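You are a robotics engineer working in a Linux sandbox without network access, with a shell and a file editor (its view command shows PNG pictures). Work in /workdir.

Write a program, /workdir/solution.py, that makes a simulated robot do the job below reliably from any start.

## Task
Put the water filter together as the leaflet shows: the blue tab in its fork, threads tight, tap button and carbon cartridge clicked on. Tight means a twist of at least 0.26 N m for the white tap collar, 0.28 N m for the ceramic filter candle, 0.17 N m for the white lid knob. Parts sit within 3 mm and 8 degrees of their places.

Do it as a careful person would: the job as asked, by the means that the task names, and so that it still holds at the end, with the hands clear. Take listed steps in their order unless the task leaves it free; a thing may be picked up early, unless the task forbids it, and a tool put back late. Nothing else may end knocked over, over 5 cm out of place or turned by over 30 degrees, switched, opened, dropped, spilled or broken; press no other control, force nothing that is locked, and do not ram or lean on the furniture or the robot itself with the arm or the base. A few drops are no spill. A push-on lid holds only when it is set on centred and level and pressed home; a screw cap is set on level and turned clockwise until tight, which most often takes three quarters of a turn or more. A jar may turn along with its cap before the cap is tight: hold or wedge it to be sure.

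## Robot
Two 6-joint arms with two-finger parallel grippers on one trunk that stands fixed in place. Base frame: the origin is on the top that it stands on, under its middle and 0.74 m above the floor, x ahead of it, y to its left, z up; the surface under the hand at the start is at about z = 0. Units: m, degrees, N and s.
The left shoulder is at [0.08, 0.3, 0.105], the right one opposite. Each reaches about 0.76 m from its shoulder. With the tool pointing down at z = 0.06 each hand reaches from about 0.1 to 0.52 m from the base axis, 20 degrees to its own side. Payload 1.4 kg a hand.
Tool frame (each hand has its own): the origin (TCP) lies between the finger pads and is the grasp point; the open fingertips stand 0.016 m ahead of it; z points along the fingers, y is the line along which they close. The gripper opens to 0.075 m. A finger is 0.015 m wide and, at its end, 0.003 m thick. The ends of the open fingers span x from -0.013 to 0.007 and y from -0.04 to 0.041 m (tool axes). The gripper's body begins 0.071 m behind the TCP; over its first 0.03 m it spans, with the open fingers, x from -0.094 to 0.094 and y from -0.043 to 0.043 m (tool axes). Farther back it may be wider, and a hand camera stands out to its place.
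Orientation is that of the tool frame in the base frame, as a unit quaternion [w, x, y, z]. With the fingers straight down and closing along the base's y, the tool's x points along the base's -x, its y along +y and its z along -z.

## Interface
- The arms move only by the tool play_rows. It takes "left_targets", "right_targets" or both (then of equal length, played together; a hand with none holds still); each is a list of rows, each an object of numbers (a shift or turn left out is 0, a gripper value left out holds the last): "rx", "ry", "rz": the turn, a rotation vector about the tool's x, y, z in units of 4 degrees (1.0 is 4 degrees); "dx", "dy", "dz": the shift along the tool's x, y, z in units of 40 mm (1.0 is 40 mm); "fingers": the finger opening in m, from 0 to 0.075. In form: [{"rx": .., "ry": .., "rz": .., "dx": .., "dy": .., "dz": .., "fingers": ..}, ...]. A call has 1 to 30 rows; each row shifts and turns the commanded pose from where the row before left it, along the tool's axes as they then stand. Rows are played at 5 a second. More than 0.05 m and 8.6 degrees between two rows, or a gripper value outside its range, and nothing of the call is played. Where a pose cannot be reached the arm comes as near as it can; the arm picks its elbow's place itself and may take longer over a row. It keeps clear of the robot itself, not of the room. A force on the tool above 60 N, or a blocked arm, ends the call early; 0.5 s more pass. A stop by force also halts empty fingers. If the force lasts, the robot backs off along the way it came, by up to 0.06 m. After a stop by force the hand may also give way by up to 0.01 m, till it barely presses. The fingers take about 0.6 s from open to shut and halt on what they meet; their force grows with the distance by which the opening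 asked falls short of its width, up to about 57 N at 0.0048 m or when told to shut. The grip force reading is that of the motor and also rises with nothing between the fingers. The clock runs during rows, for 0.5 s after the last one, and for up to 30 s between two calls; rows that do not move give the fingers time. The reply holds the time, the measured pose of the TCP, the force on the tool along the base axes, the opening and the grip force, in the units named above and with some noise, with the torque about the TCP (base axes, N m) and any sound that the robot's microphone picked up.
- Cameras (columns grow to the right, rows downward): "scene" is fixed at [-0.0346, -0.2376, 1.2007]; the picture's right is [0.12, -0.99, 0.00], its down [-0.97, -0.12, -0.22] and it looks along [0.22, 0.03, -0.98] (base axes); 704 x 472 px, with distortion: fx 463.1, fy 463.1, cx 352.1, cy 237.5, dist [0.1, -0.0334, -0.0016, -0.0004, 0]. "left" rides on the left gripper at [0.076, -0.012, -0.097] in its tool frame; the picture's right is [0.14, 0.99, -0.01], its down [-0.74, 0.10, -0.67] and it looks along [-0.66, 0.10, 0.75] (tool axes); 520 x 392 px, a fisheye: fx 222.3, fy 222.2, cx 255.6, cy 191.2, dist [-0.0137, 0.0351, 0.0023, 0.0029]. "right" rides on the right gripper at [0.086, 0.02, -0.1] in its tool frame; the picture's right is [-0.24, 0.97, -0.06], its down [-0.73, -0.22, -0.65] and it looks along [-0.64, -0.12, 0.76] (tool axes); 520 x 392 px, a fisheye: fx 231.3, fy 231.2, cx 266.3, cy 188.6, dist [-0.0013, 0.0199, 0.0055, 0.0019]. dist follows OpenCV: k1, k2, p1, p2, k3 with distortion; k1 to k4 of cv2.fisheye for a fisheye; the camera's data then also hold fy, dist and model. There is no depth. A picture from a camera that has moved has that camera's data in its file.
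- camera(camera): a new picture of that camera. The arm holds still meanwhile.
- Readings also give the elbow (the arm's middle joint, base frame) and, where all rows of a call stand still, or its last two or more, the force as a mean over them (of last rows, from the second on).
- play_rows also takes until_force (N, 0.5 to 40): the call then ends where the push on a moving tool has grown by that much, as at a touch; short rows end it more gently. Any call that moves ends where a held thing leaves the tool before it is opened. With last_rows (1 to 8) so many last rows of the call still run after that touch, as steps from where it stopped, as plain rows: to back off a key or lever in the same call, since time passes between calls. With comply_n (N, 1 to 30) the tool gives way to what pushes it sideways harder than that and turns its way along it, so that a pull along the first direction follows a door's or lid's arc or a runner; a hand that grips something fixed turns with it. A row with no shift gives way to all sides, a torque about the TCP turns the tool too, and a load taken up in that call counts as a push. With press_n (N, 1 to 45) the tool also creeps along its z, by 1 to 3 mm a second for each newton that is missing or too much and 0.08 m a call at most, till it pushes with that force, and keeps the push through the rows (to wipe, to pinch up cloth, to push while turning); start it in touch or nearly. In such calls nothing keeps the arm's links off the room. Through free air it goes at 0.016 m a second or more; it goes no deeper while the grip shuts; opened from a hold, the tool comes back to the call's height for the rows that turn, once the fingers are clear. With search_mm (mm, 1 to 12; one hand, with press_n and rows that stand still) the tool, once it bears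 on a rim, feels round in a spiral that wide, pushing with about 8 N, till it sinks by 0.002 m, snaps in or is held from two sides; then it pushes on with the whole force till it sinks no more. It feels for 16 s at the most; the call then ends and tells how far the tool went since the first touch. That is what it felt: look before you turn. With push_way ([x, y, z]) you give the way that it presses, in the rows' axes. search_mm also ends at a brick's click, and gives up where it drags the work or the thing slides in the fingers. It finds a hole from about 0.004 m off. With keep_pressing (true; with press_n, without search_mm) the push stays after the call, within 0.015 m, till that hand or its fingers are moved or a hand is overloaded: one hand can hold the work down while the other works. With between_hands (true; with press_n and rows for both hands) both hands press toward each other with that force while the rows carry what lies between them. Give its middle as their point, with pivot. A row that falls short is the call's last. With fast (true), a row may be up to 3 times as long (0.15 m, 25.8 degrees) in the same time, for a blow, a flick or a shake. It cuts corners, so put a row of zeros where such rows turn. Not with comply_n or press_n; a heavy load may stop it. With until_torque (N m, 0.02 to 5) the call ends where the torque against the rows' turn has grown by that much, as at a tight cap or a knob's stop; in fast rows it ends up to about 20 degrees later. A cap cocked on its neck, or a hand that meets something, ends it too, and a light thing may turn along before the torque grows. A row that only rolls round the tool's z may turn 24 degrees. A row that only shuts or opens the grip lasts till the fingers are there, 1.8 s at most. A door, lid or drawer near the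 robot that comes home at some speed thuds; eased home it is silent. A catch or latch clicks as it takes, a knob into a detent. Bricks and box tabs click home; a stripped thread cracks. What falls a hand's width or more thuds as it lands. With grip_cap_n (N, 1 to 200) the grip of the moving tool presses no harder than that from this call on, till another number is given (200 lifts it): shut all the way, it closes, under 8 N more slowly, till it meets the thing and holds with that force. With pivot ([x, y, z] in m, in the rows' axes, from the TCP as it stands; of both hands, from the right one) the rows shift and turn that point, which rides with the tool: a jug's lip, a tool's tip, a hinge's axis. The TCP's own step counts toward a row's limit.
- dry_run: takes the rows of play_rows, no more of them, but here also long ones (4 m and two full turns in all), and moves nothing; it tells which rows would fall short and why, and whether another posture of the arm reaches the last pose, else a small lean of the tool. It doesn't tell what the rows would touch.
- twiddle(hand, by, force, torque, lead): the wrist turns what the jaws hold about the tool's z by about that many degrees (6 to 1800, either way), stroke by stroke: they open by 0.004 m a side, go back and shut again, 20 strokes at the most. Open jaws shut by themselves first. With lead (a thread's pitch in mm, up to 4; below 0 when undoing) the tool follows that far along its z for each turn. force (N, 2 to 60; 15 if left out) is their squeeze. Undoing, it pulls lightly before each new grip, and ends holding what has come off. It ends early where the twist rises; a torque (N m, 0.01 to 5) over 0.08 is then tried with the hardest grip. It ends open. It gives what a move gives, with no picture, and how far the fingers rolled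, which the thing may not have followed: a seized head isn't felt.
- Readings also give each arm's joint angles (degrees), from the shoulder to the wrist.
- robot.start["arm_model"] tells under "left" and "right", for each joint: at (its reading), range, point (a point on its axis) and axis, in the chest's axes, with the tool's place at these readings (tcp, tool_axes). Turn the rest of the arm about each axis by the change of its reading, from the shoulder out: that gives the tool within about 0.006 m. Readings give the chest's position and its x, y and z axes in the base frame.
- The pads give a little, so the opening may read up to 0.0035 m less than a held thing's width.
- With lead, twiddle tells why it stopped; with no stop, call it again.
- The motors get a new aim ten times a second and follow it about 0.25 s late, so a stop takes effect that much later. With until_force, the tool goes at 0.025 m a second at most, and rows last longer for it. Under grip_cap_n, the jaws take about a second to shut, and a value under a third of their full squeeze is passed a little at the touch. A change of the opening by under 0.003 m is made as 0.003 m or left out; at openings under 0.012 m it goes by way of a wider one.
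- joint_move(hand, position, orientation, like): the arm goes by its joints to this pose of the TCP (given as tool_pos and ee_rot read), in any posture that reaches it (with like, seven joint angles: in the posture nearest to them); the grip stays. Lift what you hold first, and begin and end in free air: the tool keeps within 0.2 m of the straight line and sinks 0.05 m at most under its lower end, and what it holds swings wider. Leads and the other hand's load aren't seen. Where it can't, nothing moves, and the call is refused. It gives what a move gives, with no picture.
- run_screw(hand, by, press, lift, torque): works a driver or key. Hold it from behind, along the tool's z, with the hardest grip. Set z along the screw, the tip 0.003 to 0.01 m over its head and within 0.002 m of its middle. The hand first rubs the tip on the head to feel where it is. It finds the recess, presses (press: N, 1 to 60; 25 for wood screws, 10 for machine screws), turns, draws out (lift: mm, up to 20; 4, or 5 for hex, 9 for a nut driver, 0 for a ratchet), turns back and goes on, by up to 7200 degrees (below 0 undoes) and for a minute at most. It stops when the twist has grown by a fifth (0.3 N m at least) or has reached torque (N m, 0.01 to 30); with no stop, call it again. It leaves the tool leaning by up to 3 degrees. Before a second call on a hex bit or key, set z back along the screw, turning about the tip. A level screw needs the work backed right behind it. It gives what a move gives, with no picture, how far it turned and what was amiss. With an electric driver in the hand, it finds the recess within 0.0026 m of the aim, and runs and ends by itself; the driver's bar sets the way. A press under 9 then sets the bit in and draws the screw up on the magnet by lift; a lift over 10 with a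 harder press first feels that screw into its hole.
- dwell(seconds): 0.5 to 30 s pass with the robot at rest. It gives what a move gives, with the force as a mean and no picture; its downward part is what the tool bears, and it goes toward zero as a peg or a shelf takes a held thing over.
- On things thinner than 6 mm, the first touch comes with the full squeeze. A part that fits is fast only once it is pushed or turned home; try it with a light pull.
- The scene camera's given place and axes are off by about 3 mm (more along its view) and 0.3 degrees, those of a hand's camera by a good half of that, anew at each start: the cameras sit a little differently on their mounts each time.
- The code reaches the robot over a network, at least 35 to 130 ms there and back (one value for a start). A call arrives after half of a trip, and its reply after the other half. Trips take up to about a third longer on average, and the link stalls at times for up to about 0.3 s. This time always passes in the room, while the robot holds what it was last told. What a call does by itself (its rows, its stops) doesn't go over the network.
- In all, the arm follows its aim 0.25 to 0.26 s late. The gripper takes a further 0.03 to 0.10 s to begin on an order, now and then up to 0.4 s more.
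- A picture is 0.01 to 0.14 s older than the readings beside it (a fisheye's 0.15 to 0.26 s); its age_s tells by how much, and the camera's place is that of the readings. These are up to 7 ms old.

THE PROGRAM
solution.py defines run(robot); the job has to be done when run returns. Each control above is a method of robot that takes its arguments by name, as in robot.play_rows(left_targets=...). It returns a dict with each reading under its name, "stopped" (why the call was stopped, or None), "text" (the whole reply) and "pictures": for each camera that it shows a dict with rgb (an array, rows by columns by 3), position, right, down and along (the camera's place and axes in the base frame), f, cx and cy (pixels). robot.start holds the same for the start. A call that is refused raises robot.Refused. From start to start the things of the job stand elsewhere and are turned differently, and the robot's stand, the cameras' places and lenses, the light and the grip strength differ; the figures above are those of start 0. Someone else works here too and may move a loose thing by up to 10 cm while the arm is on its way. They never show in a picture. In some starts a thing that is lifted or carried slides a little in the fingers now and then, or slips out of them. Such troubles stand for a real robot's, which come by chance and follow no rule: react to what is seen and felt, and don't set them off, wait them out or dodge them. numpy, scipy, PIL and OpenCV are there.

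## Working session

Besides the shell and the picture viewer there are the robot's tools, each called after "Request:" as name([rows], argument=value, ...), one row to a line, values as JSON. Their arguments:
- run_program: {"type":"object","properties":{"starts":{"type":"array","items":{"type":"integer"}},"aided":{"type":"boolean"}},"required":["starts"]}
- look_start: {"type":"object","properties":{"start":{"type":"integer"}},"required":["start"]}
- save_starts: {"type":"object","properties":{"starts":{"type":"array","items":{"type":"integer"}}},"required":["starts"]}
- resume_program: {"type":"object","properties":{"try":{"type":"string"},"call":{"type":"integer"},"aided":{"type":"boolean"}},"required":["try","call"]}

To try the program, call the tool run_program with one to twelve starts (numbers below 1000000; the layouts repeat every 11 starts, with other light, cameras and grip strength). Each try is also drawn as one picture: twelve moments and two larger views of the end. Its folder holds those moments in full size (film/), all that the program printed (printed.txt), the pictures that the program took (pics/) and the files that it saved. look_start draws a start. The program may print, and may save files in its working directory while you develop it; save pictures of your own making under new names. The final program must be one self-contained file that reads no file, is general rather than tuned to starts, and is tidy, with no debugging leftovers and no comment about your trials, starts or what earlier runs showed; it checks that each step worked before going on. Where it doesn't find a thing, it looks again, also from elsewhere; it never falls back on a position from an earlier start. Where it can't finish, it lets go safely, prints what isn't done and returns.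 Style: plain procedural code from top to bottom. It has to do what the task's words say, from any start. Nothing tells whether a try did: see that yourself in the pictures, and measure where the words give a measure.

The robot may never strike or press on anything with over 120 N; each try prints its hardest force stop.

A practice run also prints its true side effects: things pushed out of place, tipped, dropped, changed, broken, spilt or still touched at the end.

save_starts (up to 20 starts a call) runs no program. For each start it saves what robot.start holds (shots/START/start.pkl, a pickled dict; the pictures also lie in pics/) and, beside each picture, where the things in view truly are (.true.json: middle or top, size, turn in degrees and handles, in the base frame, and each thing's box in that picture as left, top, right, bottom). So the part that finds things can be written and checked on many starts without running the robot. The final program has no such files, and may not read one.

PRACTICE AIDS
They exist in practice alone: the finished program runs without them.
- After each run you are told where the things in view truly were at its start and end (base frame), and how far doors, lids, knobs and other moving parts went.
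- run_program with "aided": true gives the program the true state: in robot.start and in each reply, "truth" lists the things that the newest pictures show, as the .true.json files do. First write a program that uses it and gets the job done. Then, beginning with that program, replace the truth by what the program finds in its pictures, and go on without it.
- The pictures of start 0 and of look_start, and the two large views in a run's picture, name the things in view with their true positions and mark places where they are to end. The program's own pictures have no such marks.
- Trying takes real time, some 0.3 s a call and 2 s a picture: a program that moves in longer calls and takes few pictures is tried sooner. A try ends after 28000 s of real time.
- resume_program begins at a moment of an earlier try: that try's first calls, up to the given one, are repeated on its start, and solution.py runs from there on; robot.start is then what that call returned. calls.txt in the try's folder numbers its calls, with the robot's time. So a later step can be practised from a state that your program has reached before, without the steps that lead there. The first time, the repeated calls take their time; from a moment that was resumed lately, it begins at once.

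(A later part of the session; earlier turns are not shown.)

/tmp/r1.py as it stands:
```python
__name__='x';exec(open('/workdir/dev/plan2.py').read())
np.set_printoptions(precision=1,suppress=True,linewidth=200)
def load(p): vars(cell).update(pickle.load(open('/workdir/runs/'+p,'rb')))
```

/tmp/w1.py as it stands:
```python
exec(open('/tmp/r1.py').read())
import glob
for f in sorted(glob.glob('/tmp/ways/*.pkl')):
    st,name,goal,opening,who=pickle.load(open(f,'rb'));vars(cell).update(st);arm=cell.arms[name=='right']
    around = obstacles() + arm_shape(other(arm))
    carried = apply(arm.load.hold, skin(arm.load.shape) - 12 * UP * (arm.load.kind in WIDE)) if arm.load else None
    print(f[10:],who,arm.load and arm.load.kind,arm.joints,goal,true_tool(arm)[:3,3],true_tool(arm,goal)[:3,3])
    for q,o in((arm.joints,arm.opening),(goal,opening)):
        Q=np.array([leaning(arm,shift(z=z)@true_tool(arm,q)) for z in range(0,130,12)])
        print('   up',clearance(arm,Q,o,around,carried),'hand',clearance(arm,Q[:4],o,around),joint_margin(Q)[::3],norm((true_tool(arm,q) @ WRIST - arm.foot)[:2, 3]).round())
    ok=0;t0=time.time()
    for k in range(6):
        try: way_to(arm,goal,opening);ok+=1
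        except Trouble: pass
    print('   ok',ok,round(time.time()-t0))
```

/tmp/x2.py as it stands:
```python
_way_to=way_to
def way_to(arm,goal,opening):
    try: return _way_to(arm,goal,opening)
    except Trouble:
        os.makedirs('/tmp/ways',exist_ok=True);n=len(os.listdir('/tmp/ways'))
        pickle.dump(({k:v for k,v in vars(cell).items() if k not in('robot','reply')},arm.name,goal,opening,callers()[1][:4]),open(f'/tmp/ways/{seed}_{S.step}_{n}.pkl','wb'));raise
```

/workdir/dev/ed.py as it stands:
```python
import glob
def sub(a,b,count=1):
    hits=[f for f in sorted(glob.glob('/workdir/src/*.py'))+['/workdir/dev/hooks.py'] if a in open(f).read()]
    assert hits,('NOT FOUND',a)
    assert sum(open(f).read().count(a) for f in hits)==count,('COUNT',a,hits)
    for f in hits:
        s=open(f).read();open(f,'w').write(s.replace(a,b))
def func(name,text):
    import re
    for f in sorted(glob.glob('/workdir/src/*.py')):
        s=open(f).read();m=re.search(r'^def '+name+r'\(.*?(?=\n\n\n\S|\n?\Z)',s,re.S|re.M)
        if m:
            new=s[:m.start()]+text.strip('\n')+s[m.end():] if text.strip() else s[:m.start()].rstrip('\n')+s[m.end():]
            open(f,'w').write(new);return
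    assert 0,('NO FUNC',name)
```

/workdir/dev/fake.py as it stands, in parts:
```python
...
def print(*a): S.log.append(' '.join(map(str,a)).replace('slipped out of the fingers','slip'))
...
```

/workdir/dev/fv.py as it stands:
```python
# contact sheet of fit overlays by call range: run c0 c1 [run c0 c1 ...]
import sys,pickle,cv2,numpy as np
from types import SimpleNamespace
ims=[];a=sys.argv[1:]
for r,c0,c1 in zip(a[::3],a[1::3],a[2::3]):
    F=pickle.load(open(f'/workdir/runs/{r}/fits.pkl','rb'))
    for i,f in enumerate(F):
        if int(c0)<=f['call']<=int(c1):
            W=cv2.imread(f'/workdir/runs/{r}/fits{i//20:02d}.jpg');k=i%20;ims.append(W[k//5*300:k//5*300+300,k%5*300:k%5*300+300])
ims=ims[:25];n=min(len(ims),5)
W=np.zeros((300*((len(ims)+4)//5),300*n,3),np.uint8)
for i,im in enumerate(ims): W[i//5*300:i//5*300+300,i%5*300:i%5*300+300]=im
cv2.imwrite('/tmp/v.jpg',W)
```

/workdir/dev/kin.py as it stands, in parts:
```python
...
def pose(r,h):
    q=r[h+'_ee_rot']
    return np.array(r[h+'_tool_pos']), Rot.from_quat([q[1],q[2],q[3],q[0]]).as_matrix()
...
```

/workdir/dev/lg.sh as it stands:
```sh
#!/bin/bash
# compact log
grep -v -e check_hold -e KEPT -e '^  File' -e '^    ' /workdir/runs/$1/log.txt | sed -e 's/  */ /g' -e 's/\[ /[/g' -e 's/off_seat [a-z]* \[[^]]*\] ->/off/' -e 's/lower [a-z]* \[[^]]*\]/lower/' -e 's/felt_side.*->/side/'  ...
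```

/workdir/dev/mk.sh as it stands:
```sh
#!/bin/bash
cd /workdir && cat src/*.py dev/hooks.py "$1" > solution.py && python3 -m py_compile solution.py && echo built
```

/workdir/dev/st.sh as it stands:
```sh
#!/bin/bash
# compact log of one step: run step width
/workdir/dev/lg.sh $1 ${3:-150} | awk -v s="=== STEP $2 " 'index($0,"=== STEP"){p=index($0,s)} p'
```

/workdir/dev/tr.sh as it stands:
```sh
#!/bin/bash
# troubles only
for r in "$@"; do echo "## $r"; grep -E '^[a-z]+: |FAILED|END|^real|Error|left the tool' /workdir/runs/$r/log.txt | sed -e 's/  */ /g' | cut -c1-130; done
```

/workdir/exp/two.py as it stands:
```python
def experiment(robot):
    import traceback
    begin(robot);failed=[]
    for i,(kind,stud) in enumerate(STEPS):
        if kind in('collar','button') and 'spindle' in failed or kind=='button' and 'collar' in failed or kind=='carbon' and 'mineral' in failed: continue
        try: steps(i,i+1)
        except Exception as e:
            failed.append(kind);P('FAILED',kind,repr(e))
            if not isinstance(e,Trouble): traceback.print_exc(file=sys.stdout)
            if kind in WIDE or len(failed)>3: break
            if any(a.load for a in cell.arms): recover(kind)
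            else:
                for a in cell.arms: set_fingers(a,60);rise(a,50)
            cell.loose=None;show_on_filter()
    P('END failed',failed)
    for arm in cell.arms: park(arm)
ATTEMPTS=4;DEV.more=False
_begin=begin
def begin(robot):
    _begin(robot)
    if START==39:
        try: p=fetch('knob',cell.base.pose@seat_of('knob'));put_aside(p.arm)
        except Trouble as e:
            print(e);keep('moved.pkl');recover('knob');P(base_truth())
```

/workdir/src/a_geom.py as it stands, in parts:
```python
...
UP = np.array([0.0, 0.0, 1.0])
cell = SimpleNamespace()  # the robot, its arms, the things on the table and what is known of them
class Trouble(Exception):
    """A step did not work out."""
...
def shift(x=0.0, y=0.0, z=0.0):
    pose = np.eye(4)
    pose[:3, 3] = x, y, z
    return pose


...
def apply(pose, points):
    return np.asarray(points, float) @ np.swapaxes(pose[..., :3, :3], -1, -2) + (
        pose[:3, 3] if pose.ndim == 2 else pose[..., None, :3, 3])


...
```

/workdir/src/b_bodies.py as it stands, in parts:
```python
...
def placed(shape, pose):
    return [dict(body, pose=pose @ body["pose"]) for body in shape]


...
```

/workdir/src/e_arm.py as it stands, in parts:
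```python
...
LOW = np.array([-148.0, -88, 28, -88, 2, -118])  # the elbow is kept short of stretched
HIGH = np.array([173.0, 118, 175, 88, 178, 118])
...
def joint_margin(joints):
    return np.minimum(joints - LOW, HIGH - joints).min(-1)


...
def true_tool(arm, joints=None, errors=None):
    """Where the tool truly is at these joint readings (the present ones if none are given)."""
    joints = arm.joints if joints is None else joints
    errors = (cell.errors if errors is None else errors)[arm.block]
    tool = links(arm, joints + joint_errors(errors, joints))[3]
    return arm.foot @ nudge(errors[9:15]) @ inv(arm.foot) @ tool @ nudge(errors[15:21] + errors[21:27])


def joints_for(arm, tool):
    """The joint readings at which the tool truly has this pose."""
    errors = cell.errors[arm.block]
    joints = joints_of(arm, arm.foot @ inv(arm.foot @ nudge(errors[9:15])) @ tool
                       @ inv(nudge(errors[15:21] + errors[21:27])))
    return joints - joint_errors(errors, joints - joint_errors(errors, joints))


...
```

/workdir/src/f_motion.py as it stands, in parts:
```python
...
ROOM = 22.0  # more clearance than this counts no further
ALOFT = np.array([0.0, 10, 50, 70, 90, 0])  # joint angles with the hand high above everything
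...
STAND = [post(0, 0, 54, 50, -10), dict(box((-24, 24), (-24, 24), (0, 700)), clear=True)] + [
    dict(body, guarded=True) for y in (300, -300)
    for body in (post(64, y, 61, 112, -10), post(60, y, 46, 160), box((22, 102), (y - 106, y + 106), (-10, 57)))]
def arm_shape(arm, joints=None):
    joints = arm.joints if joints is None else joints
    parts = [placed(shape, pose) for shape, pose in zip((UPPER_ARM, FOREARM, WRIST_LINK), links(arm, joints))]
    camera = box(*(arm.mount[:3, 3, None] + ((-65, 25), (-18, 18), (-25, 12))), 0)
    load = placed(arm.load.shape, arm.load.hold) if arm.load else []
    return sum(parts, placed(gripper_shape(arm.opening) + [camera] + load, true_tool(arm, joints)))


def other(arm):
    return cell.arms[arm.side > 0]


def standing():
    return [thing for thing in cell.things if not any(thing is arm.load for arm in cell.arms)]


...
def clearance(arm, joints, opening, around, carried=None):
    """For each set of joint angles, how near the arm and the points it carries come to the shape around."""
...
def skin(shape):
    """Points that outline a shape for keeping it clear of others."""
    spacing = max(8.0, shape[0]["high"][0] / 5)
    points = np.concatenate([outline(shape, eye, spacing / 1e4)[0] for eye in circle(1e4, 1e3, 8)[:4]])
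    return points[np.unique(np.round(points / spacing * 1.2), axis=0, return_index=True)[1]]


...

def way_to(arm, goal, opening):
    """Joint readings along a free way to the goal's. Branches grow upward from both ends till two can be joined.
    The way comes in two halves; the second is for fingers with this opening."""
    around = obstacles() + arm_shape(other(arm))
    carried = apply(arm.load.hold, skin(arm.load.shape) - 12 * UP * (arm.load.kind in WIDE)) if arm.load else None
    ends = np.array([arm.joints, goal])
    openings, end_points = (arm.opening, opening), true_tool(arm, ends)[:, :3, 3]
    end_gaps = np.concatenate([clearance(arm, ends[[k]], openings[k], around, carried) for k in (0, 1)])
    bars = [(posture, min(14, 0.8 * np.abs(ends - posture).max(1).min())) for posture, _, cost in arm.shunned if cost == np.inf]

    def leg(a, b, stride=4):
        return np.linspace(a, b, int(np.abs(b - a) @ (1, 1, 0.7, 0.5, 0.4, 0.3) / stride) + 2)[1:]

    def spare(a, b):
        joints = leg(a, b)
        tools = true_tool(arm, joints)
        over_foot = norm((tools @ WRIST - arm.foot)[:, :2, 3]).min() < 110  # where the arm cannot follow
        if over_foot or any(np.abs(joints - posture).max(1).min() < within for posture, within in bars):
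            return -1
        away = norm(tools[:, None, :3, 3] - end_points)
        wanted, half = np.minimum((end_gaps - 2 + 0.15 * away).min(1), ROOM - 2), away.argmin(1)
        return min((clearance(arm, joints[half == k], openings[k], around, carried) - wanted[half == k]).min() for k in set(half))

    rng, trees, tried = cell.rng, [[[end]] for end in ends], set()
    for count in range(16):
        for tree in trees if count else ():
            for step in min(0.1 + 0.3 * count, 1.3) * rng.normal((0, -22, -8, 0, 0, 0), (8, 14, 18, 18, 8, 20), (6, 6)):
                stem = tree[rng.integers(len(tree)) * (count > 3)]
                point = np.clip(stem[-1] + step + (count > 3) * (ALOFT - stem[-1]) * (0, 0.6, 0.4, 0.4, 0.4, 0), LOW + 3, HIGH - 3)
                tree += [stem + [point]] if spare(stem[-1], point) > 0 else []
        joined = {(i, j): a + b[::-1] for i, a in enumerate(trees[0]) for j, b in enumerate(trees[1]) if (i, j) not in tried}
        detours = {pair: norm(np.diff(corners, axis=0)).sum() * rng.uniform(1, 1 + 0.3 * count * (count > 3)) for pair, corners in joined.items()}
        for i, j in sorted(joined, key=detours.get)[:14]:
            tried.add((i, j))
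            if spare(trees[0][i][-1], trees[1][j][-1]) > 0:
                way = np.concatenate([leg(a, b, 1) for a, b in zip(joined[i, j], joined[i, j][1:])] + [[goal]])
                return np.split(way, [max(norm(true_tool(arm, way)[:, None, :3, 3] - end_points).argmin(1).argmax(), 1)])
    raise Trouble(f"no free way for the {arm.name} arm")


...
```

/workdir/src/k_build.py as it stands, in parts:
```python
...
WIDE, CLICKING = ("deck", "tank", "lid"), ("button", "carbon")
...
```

```bash
cd /workdir && cat > /tmp/w2.py <<'EOF'
exec(open('/tmp/r1.py').read())
st,name,goal,opening,who=pickle.load(open(sys.argv[1],'rb'));vars(cell).update(st);arm=cell.arms[name=='right']
carried = apply(arm.load.hold, skin(arm.load.shape) - 12 * UP * (arm.load.kind in WIDE)) if arm.load else None
O=[(t.kind+str(t.pose[:2,3].round()),placed(t.shape,t.pose)) for t in standing()]+[('other',arm_shape(other(arm))),('low',cell.clutter[:1]),('tall',cell.clutter[1:]),('stand',STAND)]
for d in [(0,0,1),(-.3,0,1),(-1,0,1),(-1,-1,1),(0,-1,1),(-1,-1,0)]:
    Q=joints_for(arm,np.array([shift(*np.array(d)*z)@true_tool(arm) for z in range(0,100,12)]))
    print(d,joint_margin(Q).round(),[(n,c.round()) for n,sh in O if (c:=clearance(arm,Q,arm.opening,sh,carried)).min()<20])
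EOF
python3 /tmp/w2.py /tmp/ways/103_candle_0.pkl
```

```text
(0, 0, 1) [ 14.  10.   5.  -2. -15. -15. -15. -15. -15.] [('base[386.  54.]', array([ 5.,  5.,  4.,  3.,  3., -0.,  6., 15., 22.])), ('low', array([13., 15., 18., 22., 22., 22., 22., 22., 22.])), ('tall', array([ 4.,  6.,  8.,  9., 10., 13., 18., 22., 22.]))]
(-0.3, 0, 1) [ 14.  13.  10.   7.   4.  -2. -15. -15. -15.] [('base[386.  54.]', array([ 5.,  1., -2., -6., -9., -0., 12., 22., 22.])), ('low', array([13., 18., 22., 22., 22., 22., 22., 22., 22.])), ('tall', array([ 4.,  8., 11., 16., 22., 22., 22., 22., 22.]))]
(-1, 0, 1) [14. 17. 19. 20. 21. 22. 22. 22. 20.] [('base[386.  54.]', array([  5.,  -7., -17., -21., -12.,  -0.,  -1.,   5.,  13.])), ('low', array([13., 22., 22., 22., 22., 22., 22., 22., 22.])), ('tall', array([ 4., 13., 22., 22., 22., 22., 22., 22., 22.]))]
(-1, -1, 1) [ 14.   9.   1. -15. -15. -15. -15. -15. -15.] [('base[386.  54.]', array([ 5., -5.,  0., 13., 22., 22., 22., 22., 12.])), ('low', array([13., 22., 22., 22., 22., 22., 22., 22., 22.])), ('tall', array([ 4., 12., 22., 22., 22., 22., 22., 22., 22.]))]
(0, -1, 1) [ 14.  -1. -15. -15. -15. -15. -15. -15. -15.] [('base[386.  54.]', array([ 5.,  7.,  2., -0.,  0.,  4.,  8., 12., 15.])), ('low', array([13., 18., 22., 22., 22., 22., 22., 22., 22.])), ('tall', array([ 4.,  2.,  7., 16., 22., 22., 22., 22., 22.]))]
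(-1, -1, 0) [ 14.  13.  12.   9.   6.   1.  -9. -15. -15.] [('base[386.  54.]', array([ 5., -5.,  7., 10., 14., 20., 14.,  7., 13.])), ('low', array([13., 22., 22., 22., 22., 22., 22., 22., 22.])), ('tall', array([ 4., 10., 19., 22., 22., 22., 22., 22., 22.]))]
```

```bash
cd /workdir && cat > /tmp/e.py <<'EOF'
exec(open('/workdir/dev/ed.py').read())
sub('def way_to(arm, goal, opening):','def way_to(arm, goal, opening, nearer=0):')
sub('''    The way comes in two halves; the second is for fingers with this opening."""''','''    The way comes in two halves; the second is for fingers with this opening. Failing that, it may pass nearer to things."""''')
sub('''        wanted, half = np.minimum((end_gaps - 2 + 0.15 * away).min(1), ROOM - 2), away.argmin(1)
''','''        wanted = np.clip(end_gaps - 2 + 0.15 * away - nearer, np.minimum(end_gaps - 2, 1), ROOM - 2 - nearer / 2).min(1)
        half = away.argmin(1)
''')
sub('''    for count in range(16):
        for tree in trees if count else ():
            for step in min(0.1 + 0.3 * count, 1.3) * rng.normal(''','''    for count in range(12):
        for tree in trees if count else ():
            for step in rng.uniform(0.1, min(0.3 + 0.4 * count, 1.6), (6, 1)) * rng.normal(''')
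sub('''(count > 3) * (ALOFT - stem[-1])''','''(count % 3 == 1 < count) * (ALOFT - stem[-1])''')
sub('''    raise Trouble(f"no free way for the {arm.name} arm")''','''    if nearer > 15:
        raise Trouble(f"no free way for the {arm.name} arm")
    return way_to(arm, goal, opening, nearer + 6)''')
EOF
python3 /tmp/e.py; sed -i 's/^def way_to(arm,goal,opening):/def way_to(arm,goal,opening,nearer=0):\n    if nearer: S.log.append(f"near{nearer}");return _way_to(arm,goal,opening,nearer)/' /tmp/x2.py; python3 /tmp/w1.py | grep -v "  up"; sed -n '/^def way_to/,/^def travel/p' src/f_motion.py
```

```text
103_candle_0.pkl ['travel', 'set_down', 'fetch', 'place'] candle [ 42.8  55.9  42.4  52.1 129.4  36.3] [ 74.1   8.3 116.3  25.4 120.8  45.5] [538.7  -8.8  57.6] [231.1 -33.2  47. ]
   ok 6 12
104_candle_1.pkl ['travel', 'screw', 'fasten', 'do_step'] None [ -2.2  -2.6  92.4  78.3  36.1 -74.7] [ 41.4  -7.4  91.1  73.8 143.9  61.6] [344.9 201.5 232.4] [341.7 194.3 256.7]
   ok 6 2
def way_to(arm, goal, opening, nearer=0):
    """Joint readings along a free way to the goal's. Branches grow upward from both ends till two can be joined.
    The way comes in two halves; the second is for fingers with this opening. Failing that, it may pass nearer to things."""
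    around = obstacles() + arm_shape(other(arm))
    carried = apply(arm.load.hold, skin(arm.load.shape) - 12 * UP * (arm.load.kind in WIDE)) if arm.load else None
    ends = np.array([arm.joints, goal])
    openings, end_points = (arm.opening, opening), true_tool(arm, ends)[:, :3, 3]
    end_gaps = np.concatenate([clearance(arm, ends[[k]], openings[k], around, carried) for k in (0, 1)])
    bars = [(posture, min(14, 0.8 * np.abs(ends - posture).max(1).min())) for posture, _, cost in arm.shunned if cost == np.inf]

    def leg(a, b, stride=4):
        return np.linspace(a, b, int(np.abs(b - a) @ (1, 1, 0.7, 0.5, 0.4, 0.3) / stride) + 2)[1:]

    def spare(a, b):
        joints = leg(a, b)
        tools = true_tool(arm, joints)
        over_foot = norm((tools @ WRIST - arm.foot)[:, :2, 3]).min() < 110  # where the arm cannot follow
        if over_foot or any(np.abs(joints - posture).max(1).min() < within for posture, within in bars):
            return -1
        away = norm(tools[:, None, :3, 3] - end_points)
        wanted = np.clip(end_gaps - 2 + 0.15 * away - nearer, np.minimum(end_gaps - 2, 1), ROOM - 2 - nearer / 2).min(1)
        half = away.argmin(1)
        return min((clearance(arm, joints[half == k], openings[k], around, carried) - wanted[half == k]).min() for k in set(half))

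    rng, trees, tried = cell.rng, [[[end]] for end in ends], set()
    for count in range(12):
        for tree in trees if count else ():
            for step in rng.uniform(0.1, min(0.3 + 0.4 * count, 1.6), (6, 1)) * rng.normal((0, -22, -8, 0, 0, 0), (8, 14, 18, 18, 8, 20), (6, 6)):
                stem = tree[rng.integers(len(tree)) * (count > 3)]
                point = np.clip(stem[-1] + step + (count % 3 == 1 < count) * (ALOFT - stem[-1]) * (0, 0.6, 0.4, 0.4, 0.4, 0), LOW + 3, HIGH - 3)
                tree += [stem + [point]] if spare(stem[-1], point) > 0 else []
        joined = {(i, j): a + b[::-1] for i, a in enumerate(trees[0]) for j, b in enumerate(trees[1]) if (i, j) not in tried}
        detours = {pair: norm(np.diff(corners, axis=0)).sum() * rng.uniform(1, 1 + 0.3 * count * (count > 3)) for pair, corners in joined.items()}
        for i, j in sorted(joined, key=detours.get)[:14]:
            tried.add((i, j))
            if spare(trees[0][i][-1], trees[1][j][-1]) > 0:
                way = np.concatenate([leg(a, b, 1) for a, b in zip(joined[i, j], joined[i, j][1:])] + [[goal]])
                return np.split(way, [max(norm(true_tool(arm, way)[:, None, :3, 3] - end_points).argmin(1).argmax(), 1)])
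    if nearer > 15:
        raise Trouble(f"no free way for the {arm.name} arm")
    return way_to(arm, goal, opening, nearer + 6)


def travel(arm, goal, opening=None):
```

```bash
cd /workdir && pkill -f dev/fake.py; cat > /tmp/e.py <<'EOF'
exec(open('/workdir/dev/ed.py').read())
sub('def leg(a, b, stride=4):','def leg(a, b, stride=4 - nearer / 7):')
sub('''            for step in rng.uniform(0.1, min(0.3 + 0.4 * count, 1.6), (6, 1)) * rng.normal((0, -22, -8, 0, 0, 0), (8, 14, 18, 18, 8, 20), (6, 6)):
                stem = tree[rng.integers(len(tree)) * (count > 3)]
                point = np.clip(stem[-1] + step + (count % 3 == 1 < count) * (ALOFT - stem[-1]) * (0, 0.6, 0.4, 0.4, 0.4, 0), LOW + 3, HIGH - 3)
''','''            for length in rng.uniform(0.1, min(0.3 + 0.4 * count, 1.6), 6):
                stem = tree[rng.integers(len(tree)) * (count > 3)]
                step = length * rng.normal((0, -22, -8, 0, 0, 0), (8, 14, 18, 18, 8, 20))
                step += (count in (4, 7, 10)) * (ALOFT - stem[-1]) * (0, 0.6, 0.4, 0.4, 0.4, 0)
                point = np.clip(stem[-1] + step, LOW + 3, HIGH - 3)
''')
EOF
python3 /tmp/e.py; cat /tmp/fake2.txt | tail -n +7 | cut -c1-200; rm -rf /tmp/ways; (python3 dev/fake.py "[103]" "exec(open('/tmp/x2.py').read())" > /tmp/f2.txt &) ; python3 dev/fake.py "[104]" "exec(open('/tmp/x2.py').read())"; sleep 8; cat /tmp/f2.txt; dev/mk.sh exp/two.py;  (nohup nice -n 19 python3 dev/fake.py "range(110,330)" "exec(open('/tmp/x2.py').read())" > /tmp/fake2.txt 2>&1 &)
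```

```text
107 L30 ok 37s candle: the candle slip; fell [294. -98.] 0; moved candle[ 331. -235.] | washer:lower/peck/put_in/place:hand:base=-1
108 L44 ok 31s candle: the candle slip; fell [403. -73.] 0; fell [ 318. -386.] 0; moved lid[406. 104.] | candle:travel/go_above/fetch:hand:candle=-1
104 L18 ok 45s moved candle[277.   2.] | washer:lower/peck/put_in/place:hand:base=-1
103 L35 ok 49s drag[590. -21.] l90 True; candle: the candle lay where no hand could grip it; candle: the candle slip; fell [114.  30.] 0; moved tank[444. 327.] | washer:lower/peck/put_in/place:hand:base=-1 sleeve:rise/take/fetch:load:feet=-8
built
```

Request:
run_program(starts=[39,44,45,46,40,42,49,52], aided=true)

```text
start 39: the program ran to its end; ended at 1805 s after 1061 calls; force stops 0; side effects: filter lid is still touched; picture: runs/074_start39/film.png
truly, at the start (base frame, m): filter base middle [0.341, -0.016, 0.061], turned -78.0 degrees; red tap seal middle [0.172, -0.004, 0.001], turned -61.0 degrees; tap spindle middle [0.271, 0.136, 0.028], turned -157.0 degrees; mineral stone cartridge middle [0.338, 0.214, 0.018], turned -98.0 degrees; candle deck middle [0.508, 0.499, 0.021], turned -87.0 degrees; black rubber washer middle [0.202, 0.152, 0.001], turned -155.0 degrees; blue mesh sleeve middle [0.308, 0.333, 0.032], turned -130.0 degrees; black rubber washer middle [0.263, -0.179, 0.001], turned 176.0 degrees; blue mesh sleeve middle [0.369, -0.424, 0.032], turned 19.0 degrees; black rubber washer middle [0.207, -0.149, 0.001], turned -65.0 degrees; blue mesh sleeve middle [0.205, -0.398, 0.032], turned 137.0 degrees; clear upper tank middle [0.486, 0.231, 0.055], turned 175.0 degrees; blue filter lid middle [0.454, -0.236, 0.022], turned -30.0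 degrees; white tap collar middle [0.354, 0.283, 0.009], turned -110.0 degrees; blue tap button middle [0.152, 0.076, 0.008], turned -144.0 degrees; black carbon cartridge middle [0.146, 0.404, 0.013], turned -171.0 degrees
truly, at the end (base frame, m): filter base middle [0.353, 0.0, 0.061], turned -94.0 degrees; candle deck middle [0.378, -0.006, 0.13], turned -94.0 degrees; blue mesh sleeve middle [0.383, 0.048, 0.161], turned -177.0 degrees; blue mesh sleeve middle [0.415, -0.019, 0.161], turned 127.0 degrees; blue mesh sleeve middle [0.34, -0.013, 0.161], turned -117.0 degrees; clear upper tank middle [0.379, 0.005, 0.177], turned 138.0 degrees; blue filter lid middle [0.234, -0.536, 0.237], turned -94.0 degrees; white tap collar middle [0.258, 0.014, 0.085], turned -105.0 degrees; blue tap button middle [0.258, 0.015, 0.109], turned 170.0 degrees; ceramic filter candle middle [0.339, -0.014, 0.178], turned 2.0 degrees; ceramic filter candle middle [0.382, 0.049, 0.178], turned -21.0 degrees; ceramic filter candle middle [0.415, -0.019, 0.178], turned 116.0 degrees; white lid knob middle [0.148, -0.07, 0.013], turned 14.0 degrees; white switch module middle [0.209, -0.581, 0.017], turned -76.0 degrees; white switch module middle [0.22, -0.455, 0.017], turned -86.0 degrees; white switch module middle [0.3, -0.595, 0.017], turned -96.0 degrees

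start 44: the program ran to its end; ended at 1752 s after 1005 calls; force stops 0; side effects: none; picture: runs/074_start44/film.png
truly, at the start (base frame, m): filter base middle [0.398, -0.194, 0.064], turned -82.0 degrees; red tap seal middle [0.329, -0.494, 0.002], turned -167.0 degrees; tap spindle middle [0.161, 0.115, 0.03], turned 110.0 degrees; mineral stone cartridge middle [0.317, 0.211, 0.02], turned -126.0 degrees; candle deck middle [0.486, -0.393, 0.022], turned -86.0 degrees; black rubber washer middle [0.283, -0.512, 0.002], turned -174.0 degrees; blue mesh sleeve middle [0.151, -0.019, 0.034], turned -142.0 degrees; black rubber washer middle [0.081, -0.131, 0.002], turned 48.0 degrees; blue mesh sleeve middle [0.116, -0.574, 0.034], turned -171.0 degrees; black rubber washer middle [0.034, 0.11, 0.002], turned 176.0 degrees; blue mesh sleeve middle [0.418, -0.643, 0.034], turned -134.0 degrees; clear upper tank middle [0.469, 0.047, 0.058], turned 0.0 degrees; blue filter lid middle [0.427, 0.297, 0.023], turned 59.0 degrees; white tap collar middle [0.213, -0.066, 0.01], turned -69.0 degrees; blue tap button middle [0.363, -0.07, 0.009], turned -110.0 degrees; black carbon cartridge middle [0.29, 0.137, 0.015], turned 42.0 degrees
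truly, at the end (base frame, m): filter base middle [0.442, -0.17, 0.064], turned -83.0 degrees; red tap seal middle [0.344, -0.175, 0.076], turned -116.0 degrees; tap spindle middle [0.343, -0.174, 0.085], turned 64.0 degrees; mineral stone cartridge middle [0.466, -0.159, 0.066], turned -148.0 degrees; candle deck middle [0.468, -0.171, 0.136], turned -84.0 degrees; blue mesh sleeve middle [0.431, -0.185, 0.167], turned -94.0 degrees; blue mesh sleeve middle [0.463, -0.114, 0.167], turned -108.0 degrees; clear upper tank middle [0.467, -0.158, 0.184], turned -29.0 degrees; blue filter lid middle [0.467, -0.157, 0.258], turned -29.0 degrees; white tap collar middle [0.343, -0.175, 0.089], turned 23.0 degrees; blue tap button middle [0.343, -0.174, 0.113], turned -142.0 degrees; black carbon cartridge middle [0.466, -0.159, 0.092], turned 0.0 degrees; ceramic filter candle middle [0.462, -0.114, 0.184], turned 58.0 degrees; ceramic filter candle middle [0.43, -0.185, 0.184], turned 88.0 degrees; white lid knob middle [0.467, -0.157, 0.284], turned -159.0 degrees; white switch module middle [0.305, -0.681, 0.018], turned -67.0 degrees

start 45: the program ran to its end; ended at 2015 s after 1143 calls; force stops 0; side effects: none; picture: runs/074_start45/film.png
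truly, at the start (base frame, m): filter base middle [0.375, -0.085, 0.055], turned -92.0 degrees; red tap seal middle [0.402, -0.522, -0.007], turned -153.0 degrees; mineral stone cartridge middle [0.315, 0.079, 0.011], turned -59.0 degrees; candle deck middle [0.494, 0.333, 0.013], turned -74.0 degrees; black rubber washer middle [0.318, -0.426, -0.007], turned -156.0 degrees; blue mesh sleeve middle [0.539, 0.001, 0.025], turned -160.0 degrees; black rubber washer middle [0.121, 0.121, -0.007], turned 76.0 degrees; blue mesh sleeve middle [0.228, -0.465, 0.025], turned 158.0 degrees; black rubber washer middle [0.189, -0.243, -0.007], turned 2.0 degrees; blue mesh sleeve middle [0.496, -0.498, 0.025], turned 3.0 degrees; clear upper tank middle [0.477, 0.133, 0.049], turned -70.0 degrees; blue filter lid middle [0.481, -0.332, 0.014], turned -141.0 degrees; white tap collar middle [0.118, 0.215, 0.001], turned 51.0 degrees; blue tap button middle [0.26, 0.262, 0.0], turned -105.0 degrees; black carbon cartridge middle [0.263, 0.35, 0.005], turned 139.0 degrees; ceramic filter candle middle [0.154, -0.406, 0.009], turned -76.0 degrees
truly, at the end (base frame, m): filter base middle [0.374, -0.085, 0.055], turned -93.0 degrees; red tap seal middle [0.276, -0.073, 0.067], turned -75.0 degrees; mineral stone cartridge middle [0.399, -0.079, 0.057], turned -41.0 degrees; candle deck middle [0.399, -0.09, 0.126], turned -93.0 degrees; black rubber washer middle [0.402, -0.032, 0.126], turned -89.0 degrees; blue mesh sleeve middle [0.36, -0.098, 0.158], turned 148.0 degrees; blue mesh sleeve middle [0.404, -0.032, 0.158], turned -110.0 degrees; blue mesh sleeve middle [0.439, -0.102, 0.158], turned 34.0 degrees; clear upper tank middle [0.401, -0.077, 0.175], turned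 -82.0 degrees; blue filter lid middle [0.401, -0.076, 0.249], turned -115.0 degrees; white tap collar middle [0.276, -0.073, 0.079], turned -48.0 degrees; blue tap button middle [0.276, -0.073, 0.104], turned -178.0 degrees; black carbon cartridge middle [0.399, -0.079, 0.083], turned 56.0 degrees; ceramic filter candle middle [0.403, -0.033, 0.175], turned -62.0 degrees; ceramic filter candle middle [0.36, -0.098, 0.175], turned -68.0 degrees; ceramic filter candle middle [0.438, -0.103, 0.175], turned -30.0 degrees

start 46: the program did not end by itself; ended at 2237 s after 1402 calls; force stops 1, the hardest at 74 N; side effects: none; picture: runs/074_start46/film.png
truly, at the start (base frame, m): filter base middle [0.363, 0.059, 0.055], turned -97.0 degrees; red tap seal middle [0.322, -0.067, -0.001], turned -79.0 degrees; tap spindle middle [0.164, 0.047, 0.024], turned 4.0 degrees; mineral stone cartridge middle [0.503, 0.117, 0.015], turned -28.0 degrees; candle deck middle [0.465, -0.134, 0.017], turned -71.0 degrees; black rubber washer middle [0.287, -0.167, -0.001], turned 15.0 degrees; blue mesh sleeve middle [0.109, 0.188, 0.028], turned 135.0 degrees; black rubber washer middle [0.173, -0.008, -0.001], turned -139.0 degrees; blue mesh sleeve middle [0.278, -0.311, 0.028], turned 27.0 degrees; black rubber washer middle [0.255, -0.23, -0.001], turned -100.0 degrees; blue mesh sleeve middle [0.101, -0.067, 0.028], turned 83.0 degrees; clear upper tank middle [0.425, 0.285, 0.049], turned -77.0 degrees; blue filter lid middle [0.645, 0.426, 0.018], turned -172.0 degrees; white tap collar middle [0.092, 0.417, 0.006], turned 143.0 degrees; blue tap button middle [0.23, 0.219, 0.005], turned -95.0 degrees; black carbon cartridge middle [0.389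, 0.541, 0.01], turned -3.0 degrees
truly, at the end (base frame, m): filter base middle [0.365, 0.06, 0.055], turned -99.0 degrees; candle deck middle [0.387, 0.052, 0.119], turned -100.0 degrees; blue mesh sleeve middle [0.352, 0.05, 0.148], turned 41.0 degrees; blue mesh sleeve middle [0.397, 0.102, 0.148], turned 69.0 degrees; blue mesh sleeve middle [0.421, 0.037, 0.148], turned 133.0 degrees; clear upper tank middle [0.187, 0.178, 0.072], turned -1.0 degrees; blue filter lid middle [0.645, 0.426, 0.018], turned -172.0 degrees; white tap collar middle [0.279, 0.081, 0.077], turned 57.0 degrees; blue tap button middle [0.279, 0.081, 0.099], turned -109.0 degrees; ceramic filter candle middle [0.351, 0.049, 0.163], turned 38.0 degrees; ceramic filter candle middle [0.396, 0.103, 0.163], turned -19.0 degrees; ceramic filter candle middle [0.42, 0.037, 0.163], turned 51.0 degrees; white lid knob middle [0.16, 0.376, 0.01], turned -110.0 degrees; white switch module middle [0.223, -0.516, 0.014], turned -92.0 degrees; white switch module middle [0.224, -0.432, 0.014], turned -58.0 degrees; white switch module middle [0.308, -0.535, 0.014], turned -136.0 degrees

start 40: the program did not end by itself; ended at 88 s after 83 calls; force stops 0; side effects: none; picture: runs/074_start40/film.png
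truly, at the start (base frame, m): filter base middle [0.366, 0.205, 0.061], turned -110.0 degrees; red tap seal middle [0.138, 0.043, 0.0], turned -23.0 degrees; tap spindle middle [0.492, 0.26, 0.028], turned 59.0 degrees; mineral stone cartridge middle [0.135, 0.426, 0.017], turned -68.0 degrees; candle deck middle [0.456, -0.036, 0.02], turned -99.0 degrees; black rubber washer middle [0.228, 0.446, 0.0], turned 98.0 degrees; blue mesh sleeve middle [0.394, 0.592, 0.032], turned 59.0 degrees; black rubber washer middle [0.457, -0.215, 0.0], turned 81.0 degrees; blue mesh sleeve middle [0.267, -0.164, 0.032], turned -127.0 degrees; black rubber washer middle [0.336, 0.021, 0.0], turned -161.0 degrees; blue mesh sleeve middle [0.189, -0.253, 0.032], turned -16.0 degrees; clear upper tank middle [0.491, 0.39, 0.055], turned -95.0 degrees; blue filter lid middle [0.689, 0.572, 0.021], turned -67.0 degrees; white tap collar middle [0.308, 0.3, 0.008], turned -58.0 degrees; blue tap button middle [0.167, 0.339, 0.007], turned 124.0 degrees; black carbon cartridge middle [0.259, 0.62, 0.012], turned -8.0 degrees
truly, at the end (base frame, m): filter base middle [0.366, 0.205, 0.061], turned -110.0 degrees; red tap seal middle [0.138, 0.043, 0.0], turned -23.0 degrees; tap spindle middle [0.492, 0.26, 0.028], turned 59.0 degrees; mineral stone cartridge middle [0.135, 0.426, 0.017], turned -68.0 degrees; candle deck middle [0.456, -0.036, 0.02], turned -99.0 degrees; black rubber washer middle [0.228, 0.446, 0.0], turned 98.0 degrees; blue mesh sleeve middle [0.394, 0.592, 0.032], turned 59.0 degrees; black rubber washer middle [0.457, -0.215, 0.0], turned 81.0 degrees; blue mesh sleeve middle [0.267, -0.164, 0.032], turned -127.0 degrees; black rubber washer middle [0.336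, 0.021, 0.0], turned -161.0 degrees; blue mesh sleeve middle [0.189, -0.253, 0.032], turned -16.0 degrees; clear upper tank middle [0.491, 0.39, 0.055], turned -95.0 degrees; blue filter lid middle [0.689, 0.572, 0.021], turned -67.0 degrees; white tap collar middle [0.308, 0.3, 0.008], turned -58.0 degrees; blue tap button middle [0.167, 0.339, 0.007], turned 124.0 degrees; black carbon cartridge middle [0.259, 0.62, 0.012], turned -8.0 degrees

start 42: the program ran to its end; ended at 2923 s after 1647 calls; force stops 0; side effects: none; picture: runs/074_start42/film.png
truly, at the start (base frame, m): filter base middle [0.312, 0.231, 0.054], turned -95.0 degrees; red tap seal middle [0.505, 0.275, -0.005], turned 63.0 degrees; tap spindle middle [0.514, 0.3, 0.021], turned -86.0 degrees; mineral stone cartridge middle [0.254, 0.499, 0.011], turned 105.0 degrees; candle deck middle [0.44, -0.009, 0.014], turned -83.0 degrees; black rubber washer middle [0.133, 0.077, -0.005], turned 144.0 degrees; blue mesh sleeve middle [0.001, 0.432, 0.026], turned 17.0 degrees; black rubber washer middle [0.089, -0.144, -0.005], turned -133.0 degrees; blue mesh sleeve middle [0.267, -0.111, 0.026], turned 35.0 degrees; black rubber washer middle [0.154, -0.041, -0.005], turned 17.0 degrees; blue mesh sleeve middle [0.575, -0.154, 0.026], turned -46.0 degrees; clear upper tank middle [0.413, 0.429, 0.048], turned -100.0 degrees; blue filter lid middle [0.515, 0.69, 0.015], turned -47.0 degrees; white tap collar middle [0.18, 0.519, 0.002], turned 179.0 degrees; blue tap button middle [0.263, 0.378, 0.001], turned -179.0 degrees; black carbon cartridge middle [0.158, 0.627, 0.006], turned -75.0 degrees
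truly, at the end (base frame, m): filter base middle [0.313, 0.237, 0.054], turned -101.0 degrees; candle deck middle [0.337, 0.228, 0.123], turned -101.0 degrees; blue mesh sleeve middle [0.001, 0.432, 0.026], turned 17.0 degrees; blue mesh sleeve middle [0.348, 0.282, 0.154], turned 67.0 degrees; blue mesh sleeve middle [0.298, 0.226, 0.154], turned 14.0 degrees; clear upper tank middle [0.34, 0.24, 0.17], turned -125.0 degrees; blue filter lid middle [0.341, 0.24, 0.242], turned -80.0 degrees; white tap collar middle [0.221, 0.262, 0.078], turned -31.0 degrees; blue tap button middle [0.221, 0.261, 0.102], turned 148.0 degrees; ceramic filter candle middle [0.298, 0.225, 0.171], turned 30.0 degrees; ceramic filter candle middle [0.372, 0.211, 0.171], turned 129.0 degrees; white lid knob middle [0.341, 0.24, 0.267], turned -94.0 degrees; spindle block middle [0.186, 0.387, 0.002], turned -99.0 degrees; white switch module middle [0.297, -0.342, 0.01], turned -90.0 degrees; white switch module middle [0.183, -0.329, 0.01], turned -85.0 degrees; red switch module middle [0.375, -0.393, 0.01], turned -102.0 degrees

start 49: the program ran to its end; ended at 2292 s after 1371 calls; force stops 0; side effects: none; picture: runs/074_start49/film.png
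truly, at the start (base frame, m): filter base middle [0.354, 0.237, 0.049], turned -97.0 degrees; red tap seal middle [0.479, -0.211, -0.006], turned -123.0 degrees; tap spindle middle [0.309, -0.053, 0.019], turned 138.0 degrees; mineral stone cartridge middle [0.149, 0.233, 0.01], turned -113.0 degrees; candle deck middle [0.622, 0.634, 0.012], turned -89.0 degrees; black rubber washer middle [0.265, 0.102, -0.006], turned -126.0 degrees; blue mesh sleeve middle [0.175, 0.336, 0.023], turned 33.0 degrees; black rubber washer middle [0.06, 0.1, -0.006], turned -149.0 degrees; blue mesh sleeve middle [0.338, -0.107, 0.023], turned -107.0 degrees; black rubber washer middle [0.163, 0.151, -0.006], turned 130.0 degrees; blue mesh sleeve middle [0.267, 0.481, 0.023], turned 176.0 degrees; clear upper tank middle [0.559, 0.359, 0.043], turned -90.0 degrees; blue filter lid middle [0.469, -0.062, 0.013], turned 23.0 degrees; white tap collar middle [0.106, 0.527, 0.001], turned -155.0 degrees; blue tap button middle [0.269, 0.558, 0.0], turned -17.0 degrees; black carbon cartridge middle [0.402, 0.625, 0.005], turned -156.0 degrees
truly, at the end (base frame, m): filter base middle [0.356, 0.244, 0.049], turned -107.0 degrees; candle deck middle [0.377, 0.234, 0.112], turned -108.0 degrees; blue mesh sleeve middle [0.342, 0.235, 0.14], turned -46.0 degrees; blue mesh sleeve middle [0.393, 0.282, 0.14], turned -87.0 degrees; blue mesh sleeve middle [0.407, 0.214, 0.14], turned 147.0 degrees; clear upper tank middle [0.381, 0.244, 0.155], turned -98.0 degrees; blue filter lid middle [0.382, 0.244, 0.221], turned 48.0 degrees; white tap collar middle [0.274, 0.275, 0.071], turned -80.0 degrees; blue tap button middle [0.275, 0.276, 0.093], turned -95.0 degrees; ceramic filter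 candle middle [0.341, 0.235, 0.155], turned -60.0 degrees; white lid knob middle [0.382, 0.244, 0.244], turned 81.0 degrees; white switch module middle [0.241, -0.385, 0.011], turned -80.0 degrees; red switch module middle [0.353, -0.446, 0.011], turned -85.0 degrees; white switch module middle [0.306, -0.401, 0.011], turned -134.0 degrees; spindle block middle [0.327, 0.419, 0.001], turned -121.0 degrees; narrow cover plate middle [0.352, -0.677, 0.009], turned -97.0 degrees

start 52: the program ran to its end; ended at 2083 s after 1200 calls; force stops 0; side effects: none; picture: runs/074_start52/film.png
truly, at the start (base frame, m): filter base middle [0.359, 0.028, 0.05], turned -103.0 degrees; red tap seal middle [0.234, -0.375, -0.005], turned -130.0 degrees; tap spindle middle [0.309, 0.198, 0.02], turned 177.0 degrees; mineral stone cartridge middle [0.34, 0.265, 0.01], turned 116.0 degrees; candle deck middle [0.466, -0.165, 0.013], turned -107.0 degrees; black rubber washer middle [0.154, -0.212, -0.005], turned -33.0 degrees; blue mesh sleeve middle [0.273, 0.532, 0.023], turned 3.0 degrees; black rubber washer middle [0.537, -0.065, -0.005], turned 138.0 degrees; blue mesh sleeve middle [0.32, -0.383, 0.023], turned -86.0 degrees; black rubber washer middle [0.567, 0.041, -0.005], turned 94.0 degrees; blue mesh sleeve middle [0.311, -0.281, 0.023], turned -15.0 degrees; clear upper tank middle [0.496, 0.247, 0.044], turned -92.0 degrees; blue filter lid middle [0.569, 0.486, 0.013], turned 12.0 degrees; white tap collar middle [0.166, 0.088, 0.002], turned 109.0 degrees; blue tap button middle [0.329, 0.318, 0.0], turned 132.0 degrees; black carbon cartridge middle [0.329, 0.395, 0.006], turned 162.0 degrees
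truly, at the end (base frame, m): filter base middle [0.358, 0.033, 0.05], turned -109.0 degrees; candle deck middle [0.379, 0.021, 0.114], turned -110.0 degrees; blue mesh sleeve middle [0.397, 0.069, 0.142], turned -84.0 degrees; blue mesh sleeve middle [0.343, 0.025, 0.142], turned 16.0 degrees; clear upper tank middle [0.383, 0.031, 0.157], turned -124.0 degrees; blue filter lid middle [0.383, 0.031, 0.223], turned -58.0 degrees; white tap collar middle [0.277, 0.068, 0.072], turned 25.0 degrees; blue tap button middle [0.278, 0.068, 0.094], turned 13.0 degrees; ceramic filter candle middle [0.396, 0.069, 0.157], turned 164.0 degrees; white lid knob middle [0.383, 0.031, 0.247], turned 146.0 degrees; white switch module middle [0.189, -0.569, 0.01], turned -102.0 degrees; white switch module middle [0.279, -0.523, 0.01], turned -67.0 degrees; white switch module middle [0.184, -0.492, 0.01], turned -63.0 degrees; white switch module middle [0.244, -0.47, 0.01], turned -153.0 degrees; red switch module middle [0.324, -0.591, 0.01], turned -41.0 degrees; amber pilot light middle [0.383, -0.543, 0.009], turned -82.0 degrees
```

```bash
cd /workdir; pkill -f dev/fake.py; free -m; dev/tr.sh 074_start39 074_start44 074_start45 074_start46 074_start40 074_start42 074_start49 074_start52 | cut -c1-150; for r in 46 40; do tail -3 runs/074_start$r/log.txt | cut -c1-200; cat runs/074_start$r/printed.txt | tail -5; done; dmesg 2>/dev/null | tail -3
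```

```text
               total        used        free      shared  buff/cache   available
Mem:            3983         471        2597          13        1154        3511
Swap:              0           0           0
## 074_start39
lid: the filter's base is not where it was seen
lid: the filter's base is not where it was seen
lid: the filter's base is not where it was seen
lid: the filter's base is not where it was seen
[1059|1798] FAILED lid Trouble('the lid could not be fitted')
[1059|1798] END failed ['lid']
real 3233 cpu 385 {'play_rows': [361, 770, 1021], 'dry_run': [126, 70, 0], 'camera': [229, 131, 0], 'play_rows+load': [137, 279, 3
## 074_start44
[1003|1746] END failed []
real 3919 cpu 345 {'play_rows': [342, 899, 960], 'dry_run': [101, 59, 0], 'camera': [220, 119, 0], 'play_rows+press': [156, 1509, 
## 074_start45
washer: the washer does not show in the fingers
washer: the fingers missed the washer: they stand 44 mm apart
[777|1301] >> stopped in row 3 (right hand): the held thing left the tool; the commanded pose is now the measured one
candle: the candle slipped out of the fingers
[778|1304] >> stopped in row 1 (right hand): the held thing left the tool; the commanded pose is now the measured one
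[1141|2009] END failed []
real 4186 cpu 399 {'play_rows': [403, 968, 1132], 'dry_run': [119, 70, 0], 'camera': [243, 138, 0], 'play_rows+press': [164, 1493,
## 074_start46
carbon: the carbon did not sit well
carbon: the carbon did not sit well
tank: the left arm was stopped on its way
tank: no tank is to be seen
## 074_start40
## 074_start42
seal: the seal does not show in the fingers
seal: the seal did not sit well
collar: no free way for the left arm
washer: the washer does not go into its place
washer: the washer is not where it was seen
[1013|1652] >> stopped in row 5 (left hand): the held thing left the tool; the commanded pose is now the measured one
candle: the candle slipped out of the fingers
sleeve: no free way for the left arm
sleeve: no free way for the left arm
sleeve: no free way for the left arm
sleeve: no free way for the left arm
[1436|2502] FAILED sleeve Trouble('the sleeve could not be fitted')
[1645|2919] END failed ['sleeve']
real 5609 cpu 505 {'play_rows': [565, 1444, 1631], 'dry_run': [166, 106, 0], 'camera': [349, 224, 0], 'play_rows+press': [262, 183
## 074_start49
[470|734] >> stopped in row 3 (left hand): the held thing left the tool; the commanded pose is now the measured one
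mineral: the mineral slipped out of the fingers
[874|1433] >> stopped in row 3 (left hand): the held thing left the tool; the commanded pose is now the measured one
candle: the candle slipped out of the fingers
[902|1484] >> stopped in row 3 (left hand): the held thing left the tool; the commanded pose is now the measured one
candle: the candle slipped out of the fingers
tank: the tank did not come along
[1369|2287] END failed []
real 4477 cpu 440 {'play_rows': [497, 1106, 1371], 'dry_run': [157, 90, 0], 'camera': [287, 162, 0], 'play_rows+press': [204, 1474
## 074_start52
[360|575] >> stopped in row 3 (left hand): the held thing left the tool; the commanded pose is now the measured one
mineral: the mineral slipped out of the fingers
knob: the fingers missed the knob: they stand 0 mm apart
[1076|1816] >> stopped in row 5 (left hand): the held thing left the tool; the commanded pose is now the measured one
knob: the knob slipped out of the fingers
[1198|2077] END failed []
real 4411 cpu 369 {'play_rows': [431, 1075, 1234], 'dry_run': [152, 73, 0], 'camera': [265, 150, 0], 'play_rows+press': [163, 1702
[1316|2132] examine view tank [144.   52.   -0.9] 11 -> fit(0.08 v0.4 l0)
[1316|2132] search tank view -> None [] true [(array([187., 178.,  72.]), 90, -1.0, [-0.013, 0.157])]
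tank: no tank is to be seen
```

```bash
cd /workdir && dev/st.sh 074_start39 16 170 | tail -5; dev/st.sh 074_start39 17 170 | head -20; python3 dev/fv.py 074_start39 960 1000
```

```text
[939|1612] off [-0.8 -0. 9. -0.1 0.1 0. ]
[941|1618] lower -> -0.5 F[-0.4 0.2 2.7] T[0.06, -0.01, -0.13] o2.9 z230.0
[941|1618] IN by readings [-0.3 0.5 -0.8 0.2 -0.1 -0.3]
[944|1620] seat_check left tank [0. 0. 125.2] -> [0.8 0.4 -0.2 0.1 0. 0. ]
[944|1620] base est [377. 2.6 -0.4] -94.1 size 0.967 true [353. 0. 61.] tilt 0 yaw -94.0 [-0.001, 0.124] [(([379., 5., 177.]), 0, 138.0, [0.121, 0.234])]
[944|1620] === STEP 17 ('lid', 0)
[944|1620] next_carry lid [377. 2.6 226.6] -> (lid[454. -237. -0.] plan(right w0 t40 10>140 sFalse m35) None)
[950|1632] go_above lid[452. -238. -0.] plan(right w0 t40 10>140 sFalse m35) -> True
[955|1638] grip right lid 0 -> None F[1.8 0.2 0.7] T[-0.03, 0.09, 0.01] o21.4 z37.3
[959|1646] off [-1.4 -2. 23. -0.6 0.2 -0.4]
lid: the filter's base is not where it was seen
[969|1664] survey -> view missing []
[974|1677] lower -> 15.3 F[-0.5 0.1 4.7] T[0.03, 0.14, 0.03] o21.4 z36.2
[978|1681] set_down right [340. -260. -0.4] 10.0 -> None
[978|1681] next_carry lid [376.7 3. 226.6] -> (lid[345. -262. -0.] plan(right w0 t40 10>140 sFalse m35) None)
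[984|1685] go_above lid[344. -263. -0.] plan(right w0 t40 10>140 sFalse m35) -> True
[988|1691] grip right lid 0 -> None F[0.5 0. -0.3] T[0.02, -0.07, 0.0] o21.4 z37.4
[992|1696] off [-1.7 0.5 20.5 -0.8 -0.6 -0.8]
lid: the filter's base is not where it was seen
[1002|1715] survey -> view missing []
[1007|1728] lower -> 15.9 F[-0.4 0.1 4. ] T[0.05, -0.24, 0.01] o21.1 z36.7
[1011|1731] set_down right [340. -260. -0.4] 10.0 -> None
[1011|1731] next_carry lid [375.7 2.8 226.6] -> (lid[348. -261. -0.] plan(right w0 t40 10>140 sFalse m34) None)
[1017|1735] go_above lid[349. -262. -0.] plan(right w0 t40 10>140 sFalse m34) -> True
[1022|1742] grip right lid 0 -> None F[0.6 -0.4 -0.3] T[-0.05, -0.06, 0.03] o21.1 z37.3
```

```bash
cd /workdir && python3 dev/fv.py 074_start39 958 962; grep -n "view\.\(image\|tone\|field\|rgb\)\|\.rgb\|\"grid\"" src/*.py | cut -c1-170
```

```text
src/b_bodies.py:24:    return {"corners": corners, "grid": (outside - np.maximum(within - 1, 0)) / 5, "pose": shift(x, y), "clear": clear,
src/b_bodies.py:78:            found = body["grid"].take(np.ravel_multi_index(cells, body["grid"].shape, mode="clip"))
src/c_vision.py:60:    view.rgb = rgb / np.percentile(rgb[view.valid > 0], 85, axis=0).astype(np.float32)
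src/c_vision.py:61:    grey = view.rgb.mean(2, keepdims=True)
src/c_vision.py:62:    view.image = np.concatenate([grey, view.rgb - grey], 2)
src/c_vision.py:63:    view.noise = max(float(np.sqrt(np.percentile(gradients(view.image)[0][view.valid > 0], 35))), 0.002)
src/c_vision.py:64:    view.field = edge_field(view.image, view.valid, view.noise)
src/c_vision.py:96:    return float(edge_scores(view.field, pixels[None], normals, edges[2] * sample(view.valid, pixels[None])[0])[0])
src/c_vision.py:103:    strip = sum(sample(view.image, (pixels + along * t)[:, None] + normals[:, None] * across[:, None])
src/c_vision.py:153:        field = cv2.GaussianBlur(view.field, (0, 0), blur)
src/g_look.py:51:    red, green, blue = sample(view.rgb, to_pixels(view, apply(inv(view.pose), points))[None])[0].T
src/h_scene.py:53:    view.field *= view.valid[..., None]
src/h_scene.py:74:    terms, shades = np.stack([u * 0 + 1, u, v, u * u, u * v, v * v], -1), np.log(view.rgb + 0.02)
src/h_scene.py:80:    rgb = view.rgb / np.exp(terms @ factors)
src/h_scene.py:84:    view.tone = np.float32(np.stack([bright, (rgb[..., 0] - rgb[..., 2]) / grey, (rgb[..., 1] - rgb.mean(2)) / grey, rough], -1))
src/h_scene.py:86:    view.busy = sharp | (np.abs(ndimage.gaussian_filter(view.tone[..., :3], (1, 1, 0)) - (-0.3, -0.03, 0)) > (0.5, 0.15, 0.07)).any(-1)
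src/h_scene.py:109:    edges = [ring_means(edge_field(from_above(view, view.image, z), from_above(view, view.valid, z), view.noise), r * size)
src/h_scene.py:111:    shades = [ring_means(from_above(view, like(view.tone, view.valid, colour), z), r * size) for r, z, colour in colours]
src/h_scene.py:124:    shades = [like(sample(view.tone, at), sample(view.valid, at), colour).mean(-1) for at, colour in spots]
src/h_scene.py:302:        bright += weight * morphed(busy & (from_above(view, view.tone)[..., 0] > -0.7), cv2.MORPH_CLOSE, 70)
src/h_scene.py:318:    ratio = np.log(view.rgb + 0.2) - np.log(cell.first_view.rgb + 0.2)
```

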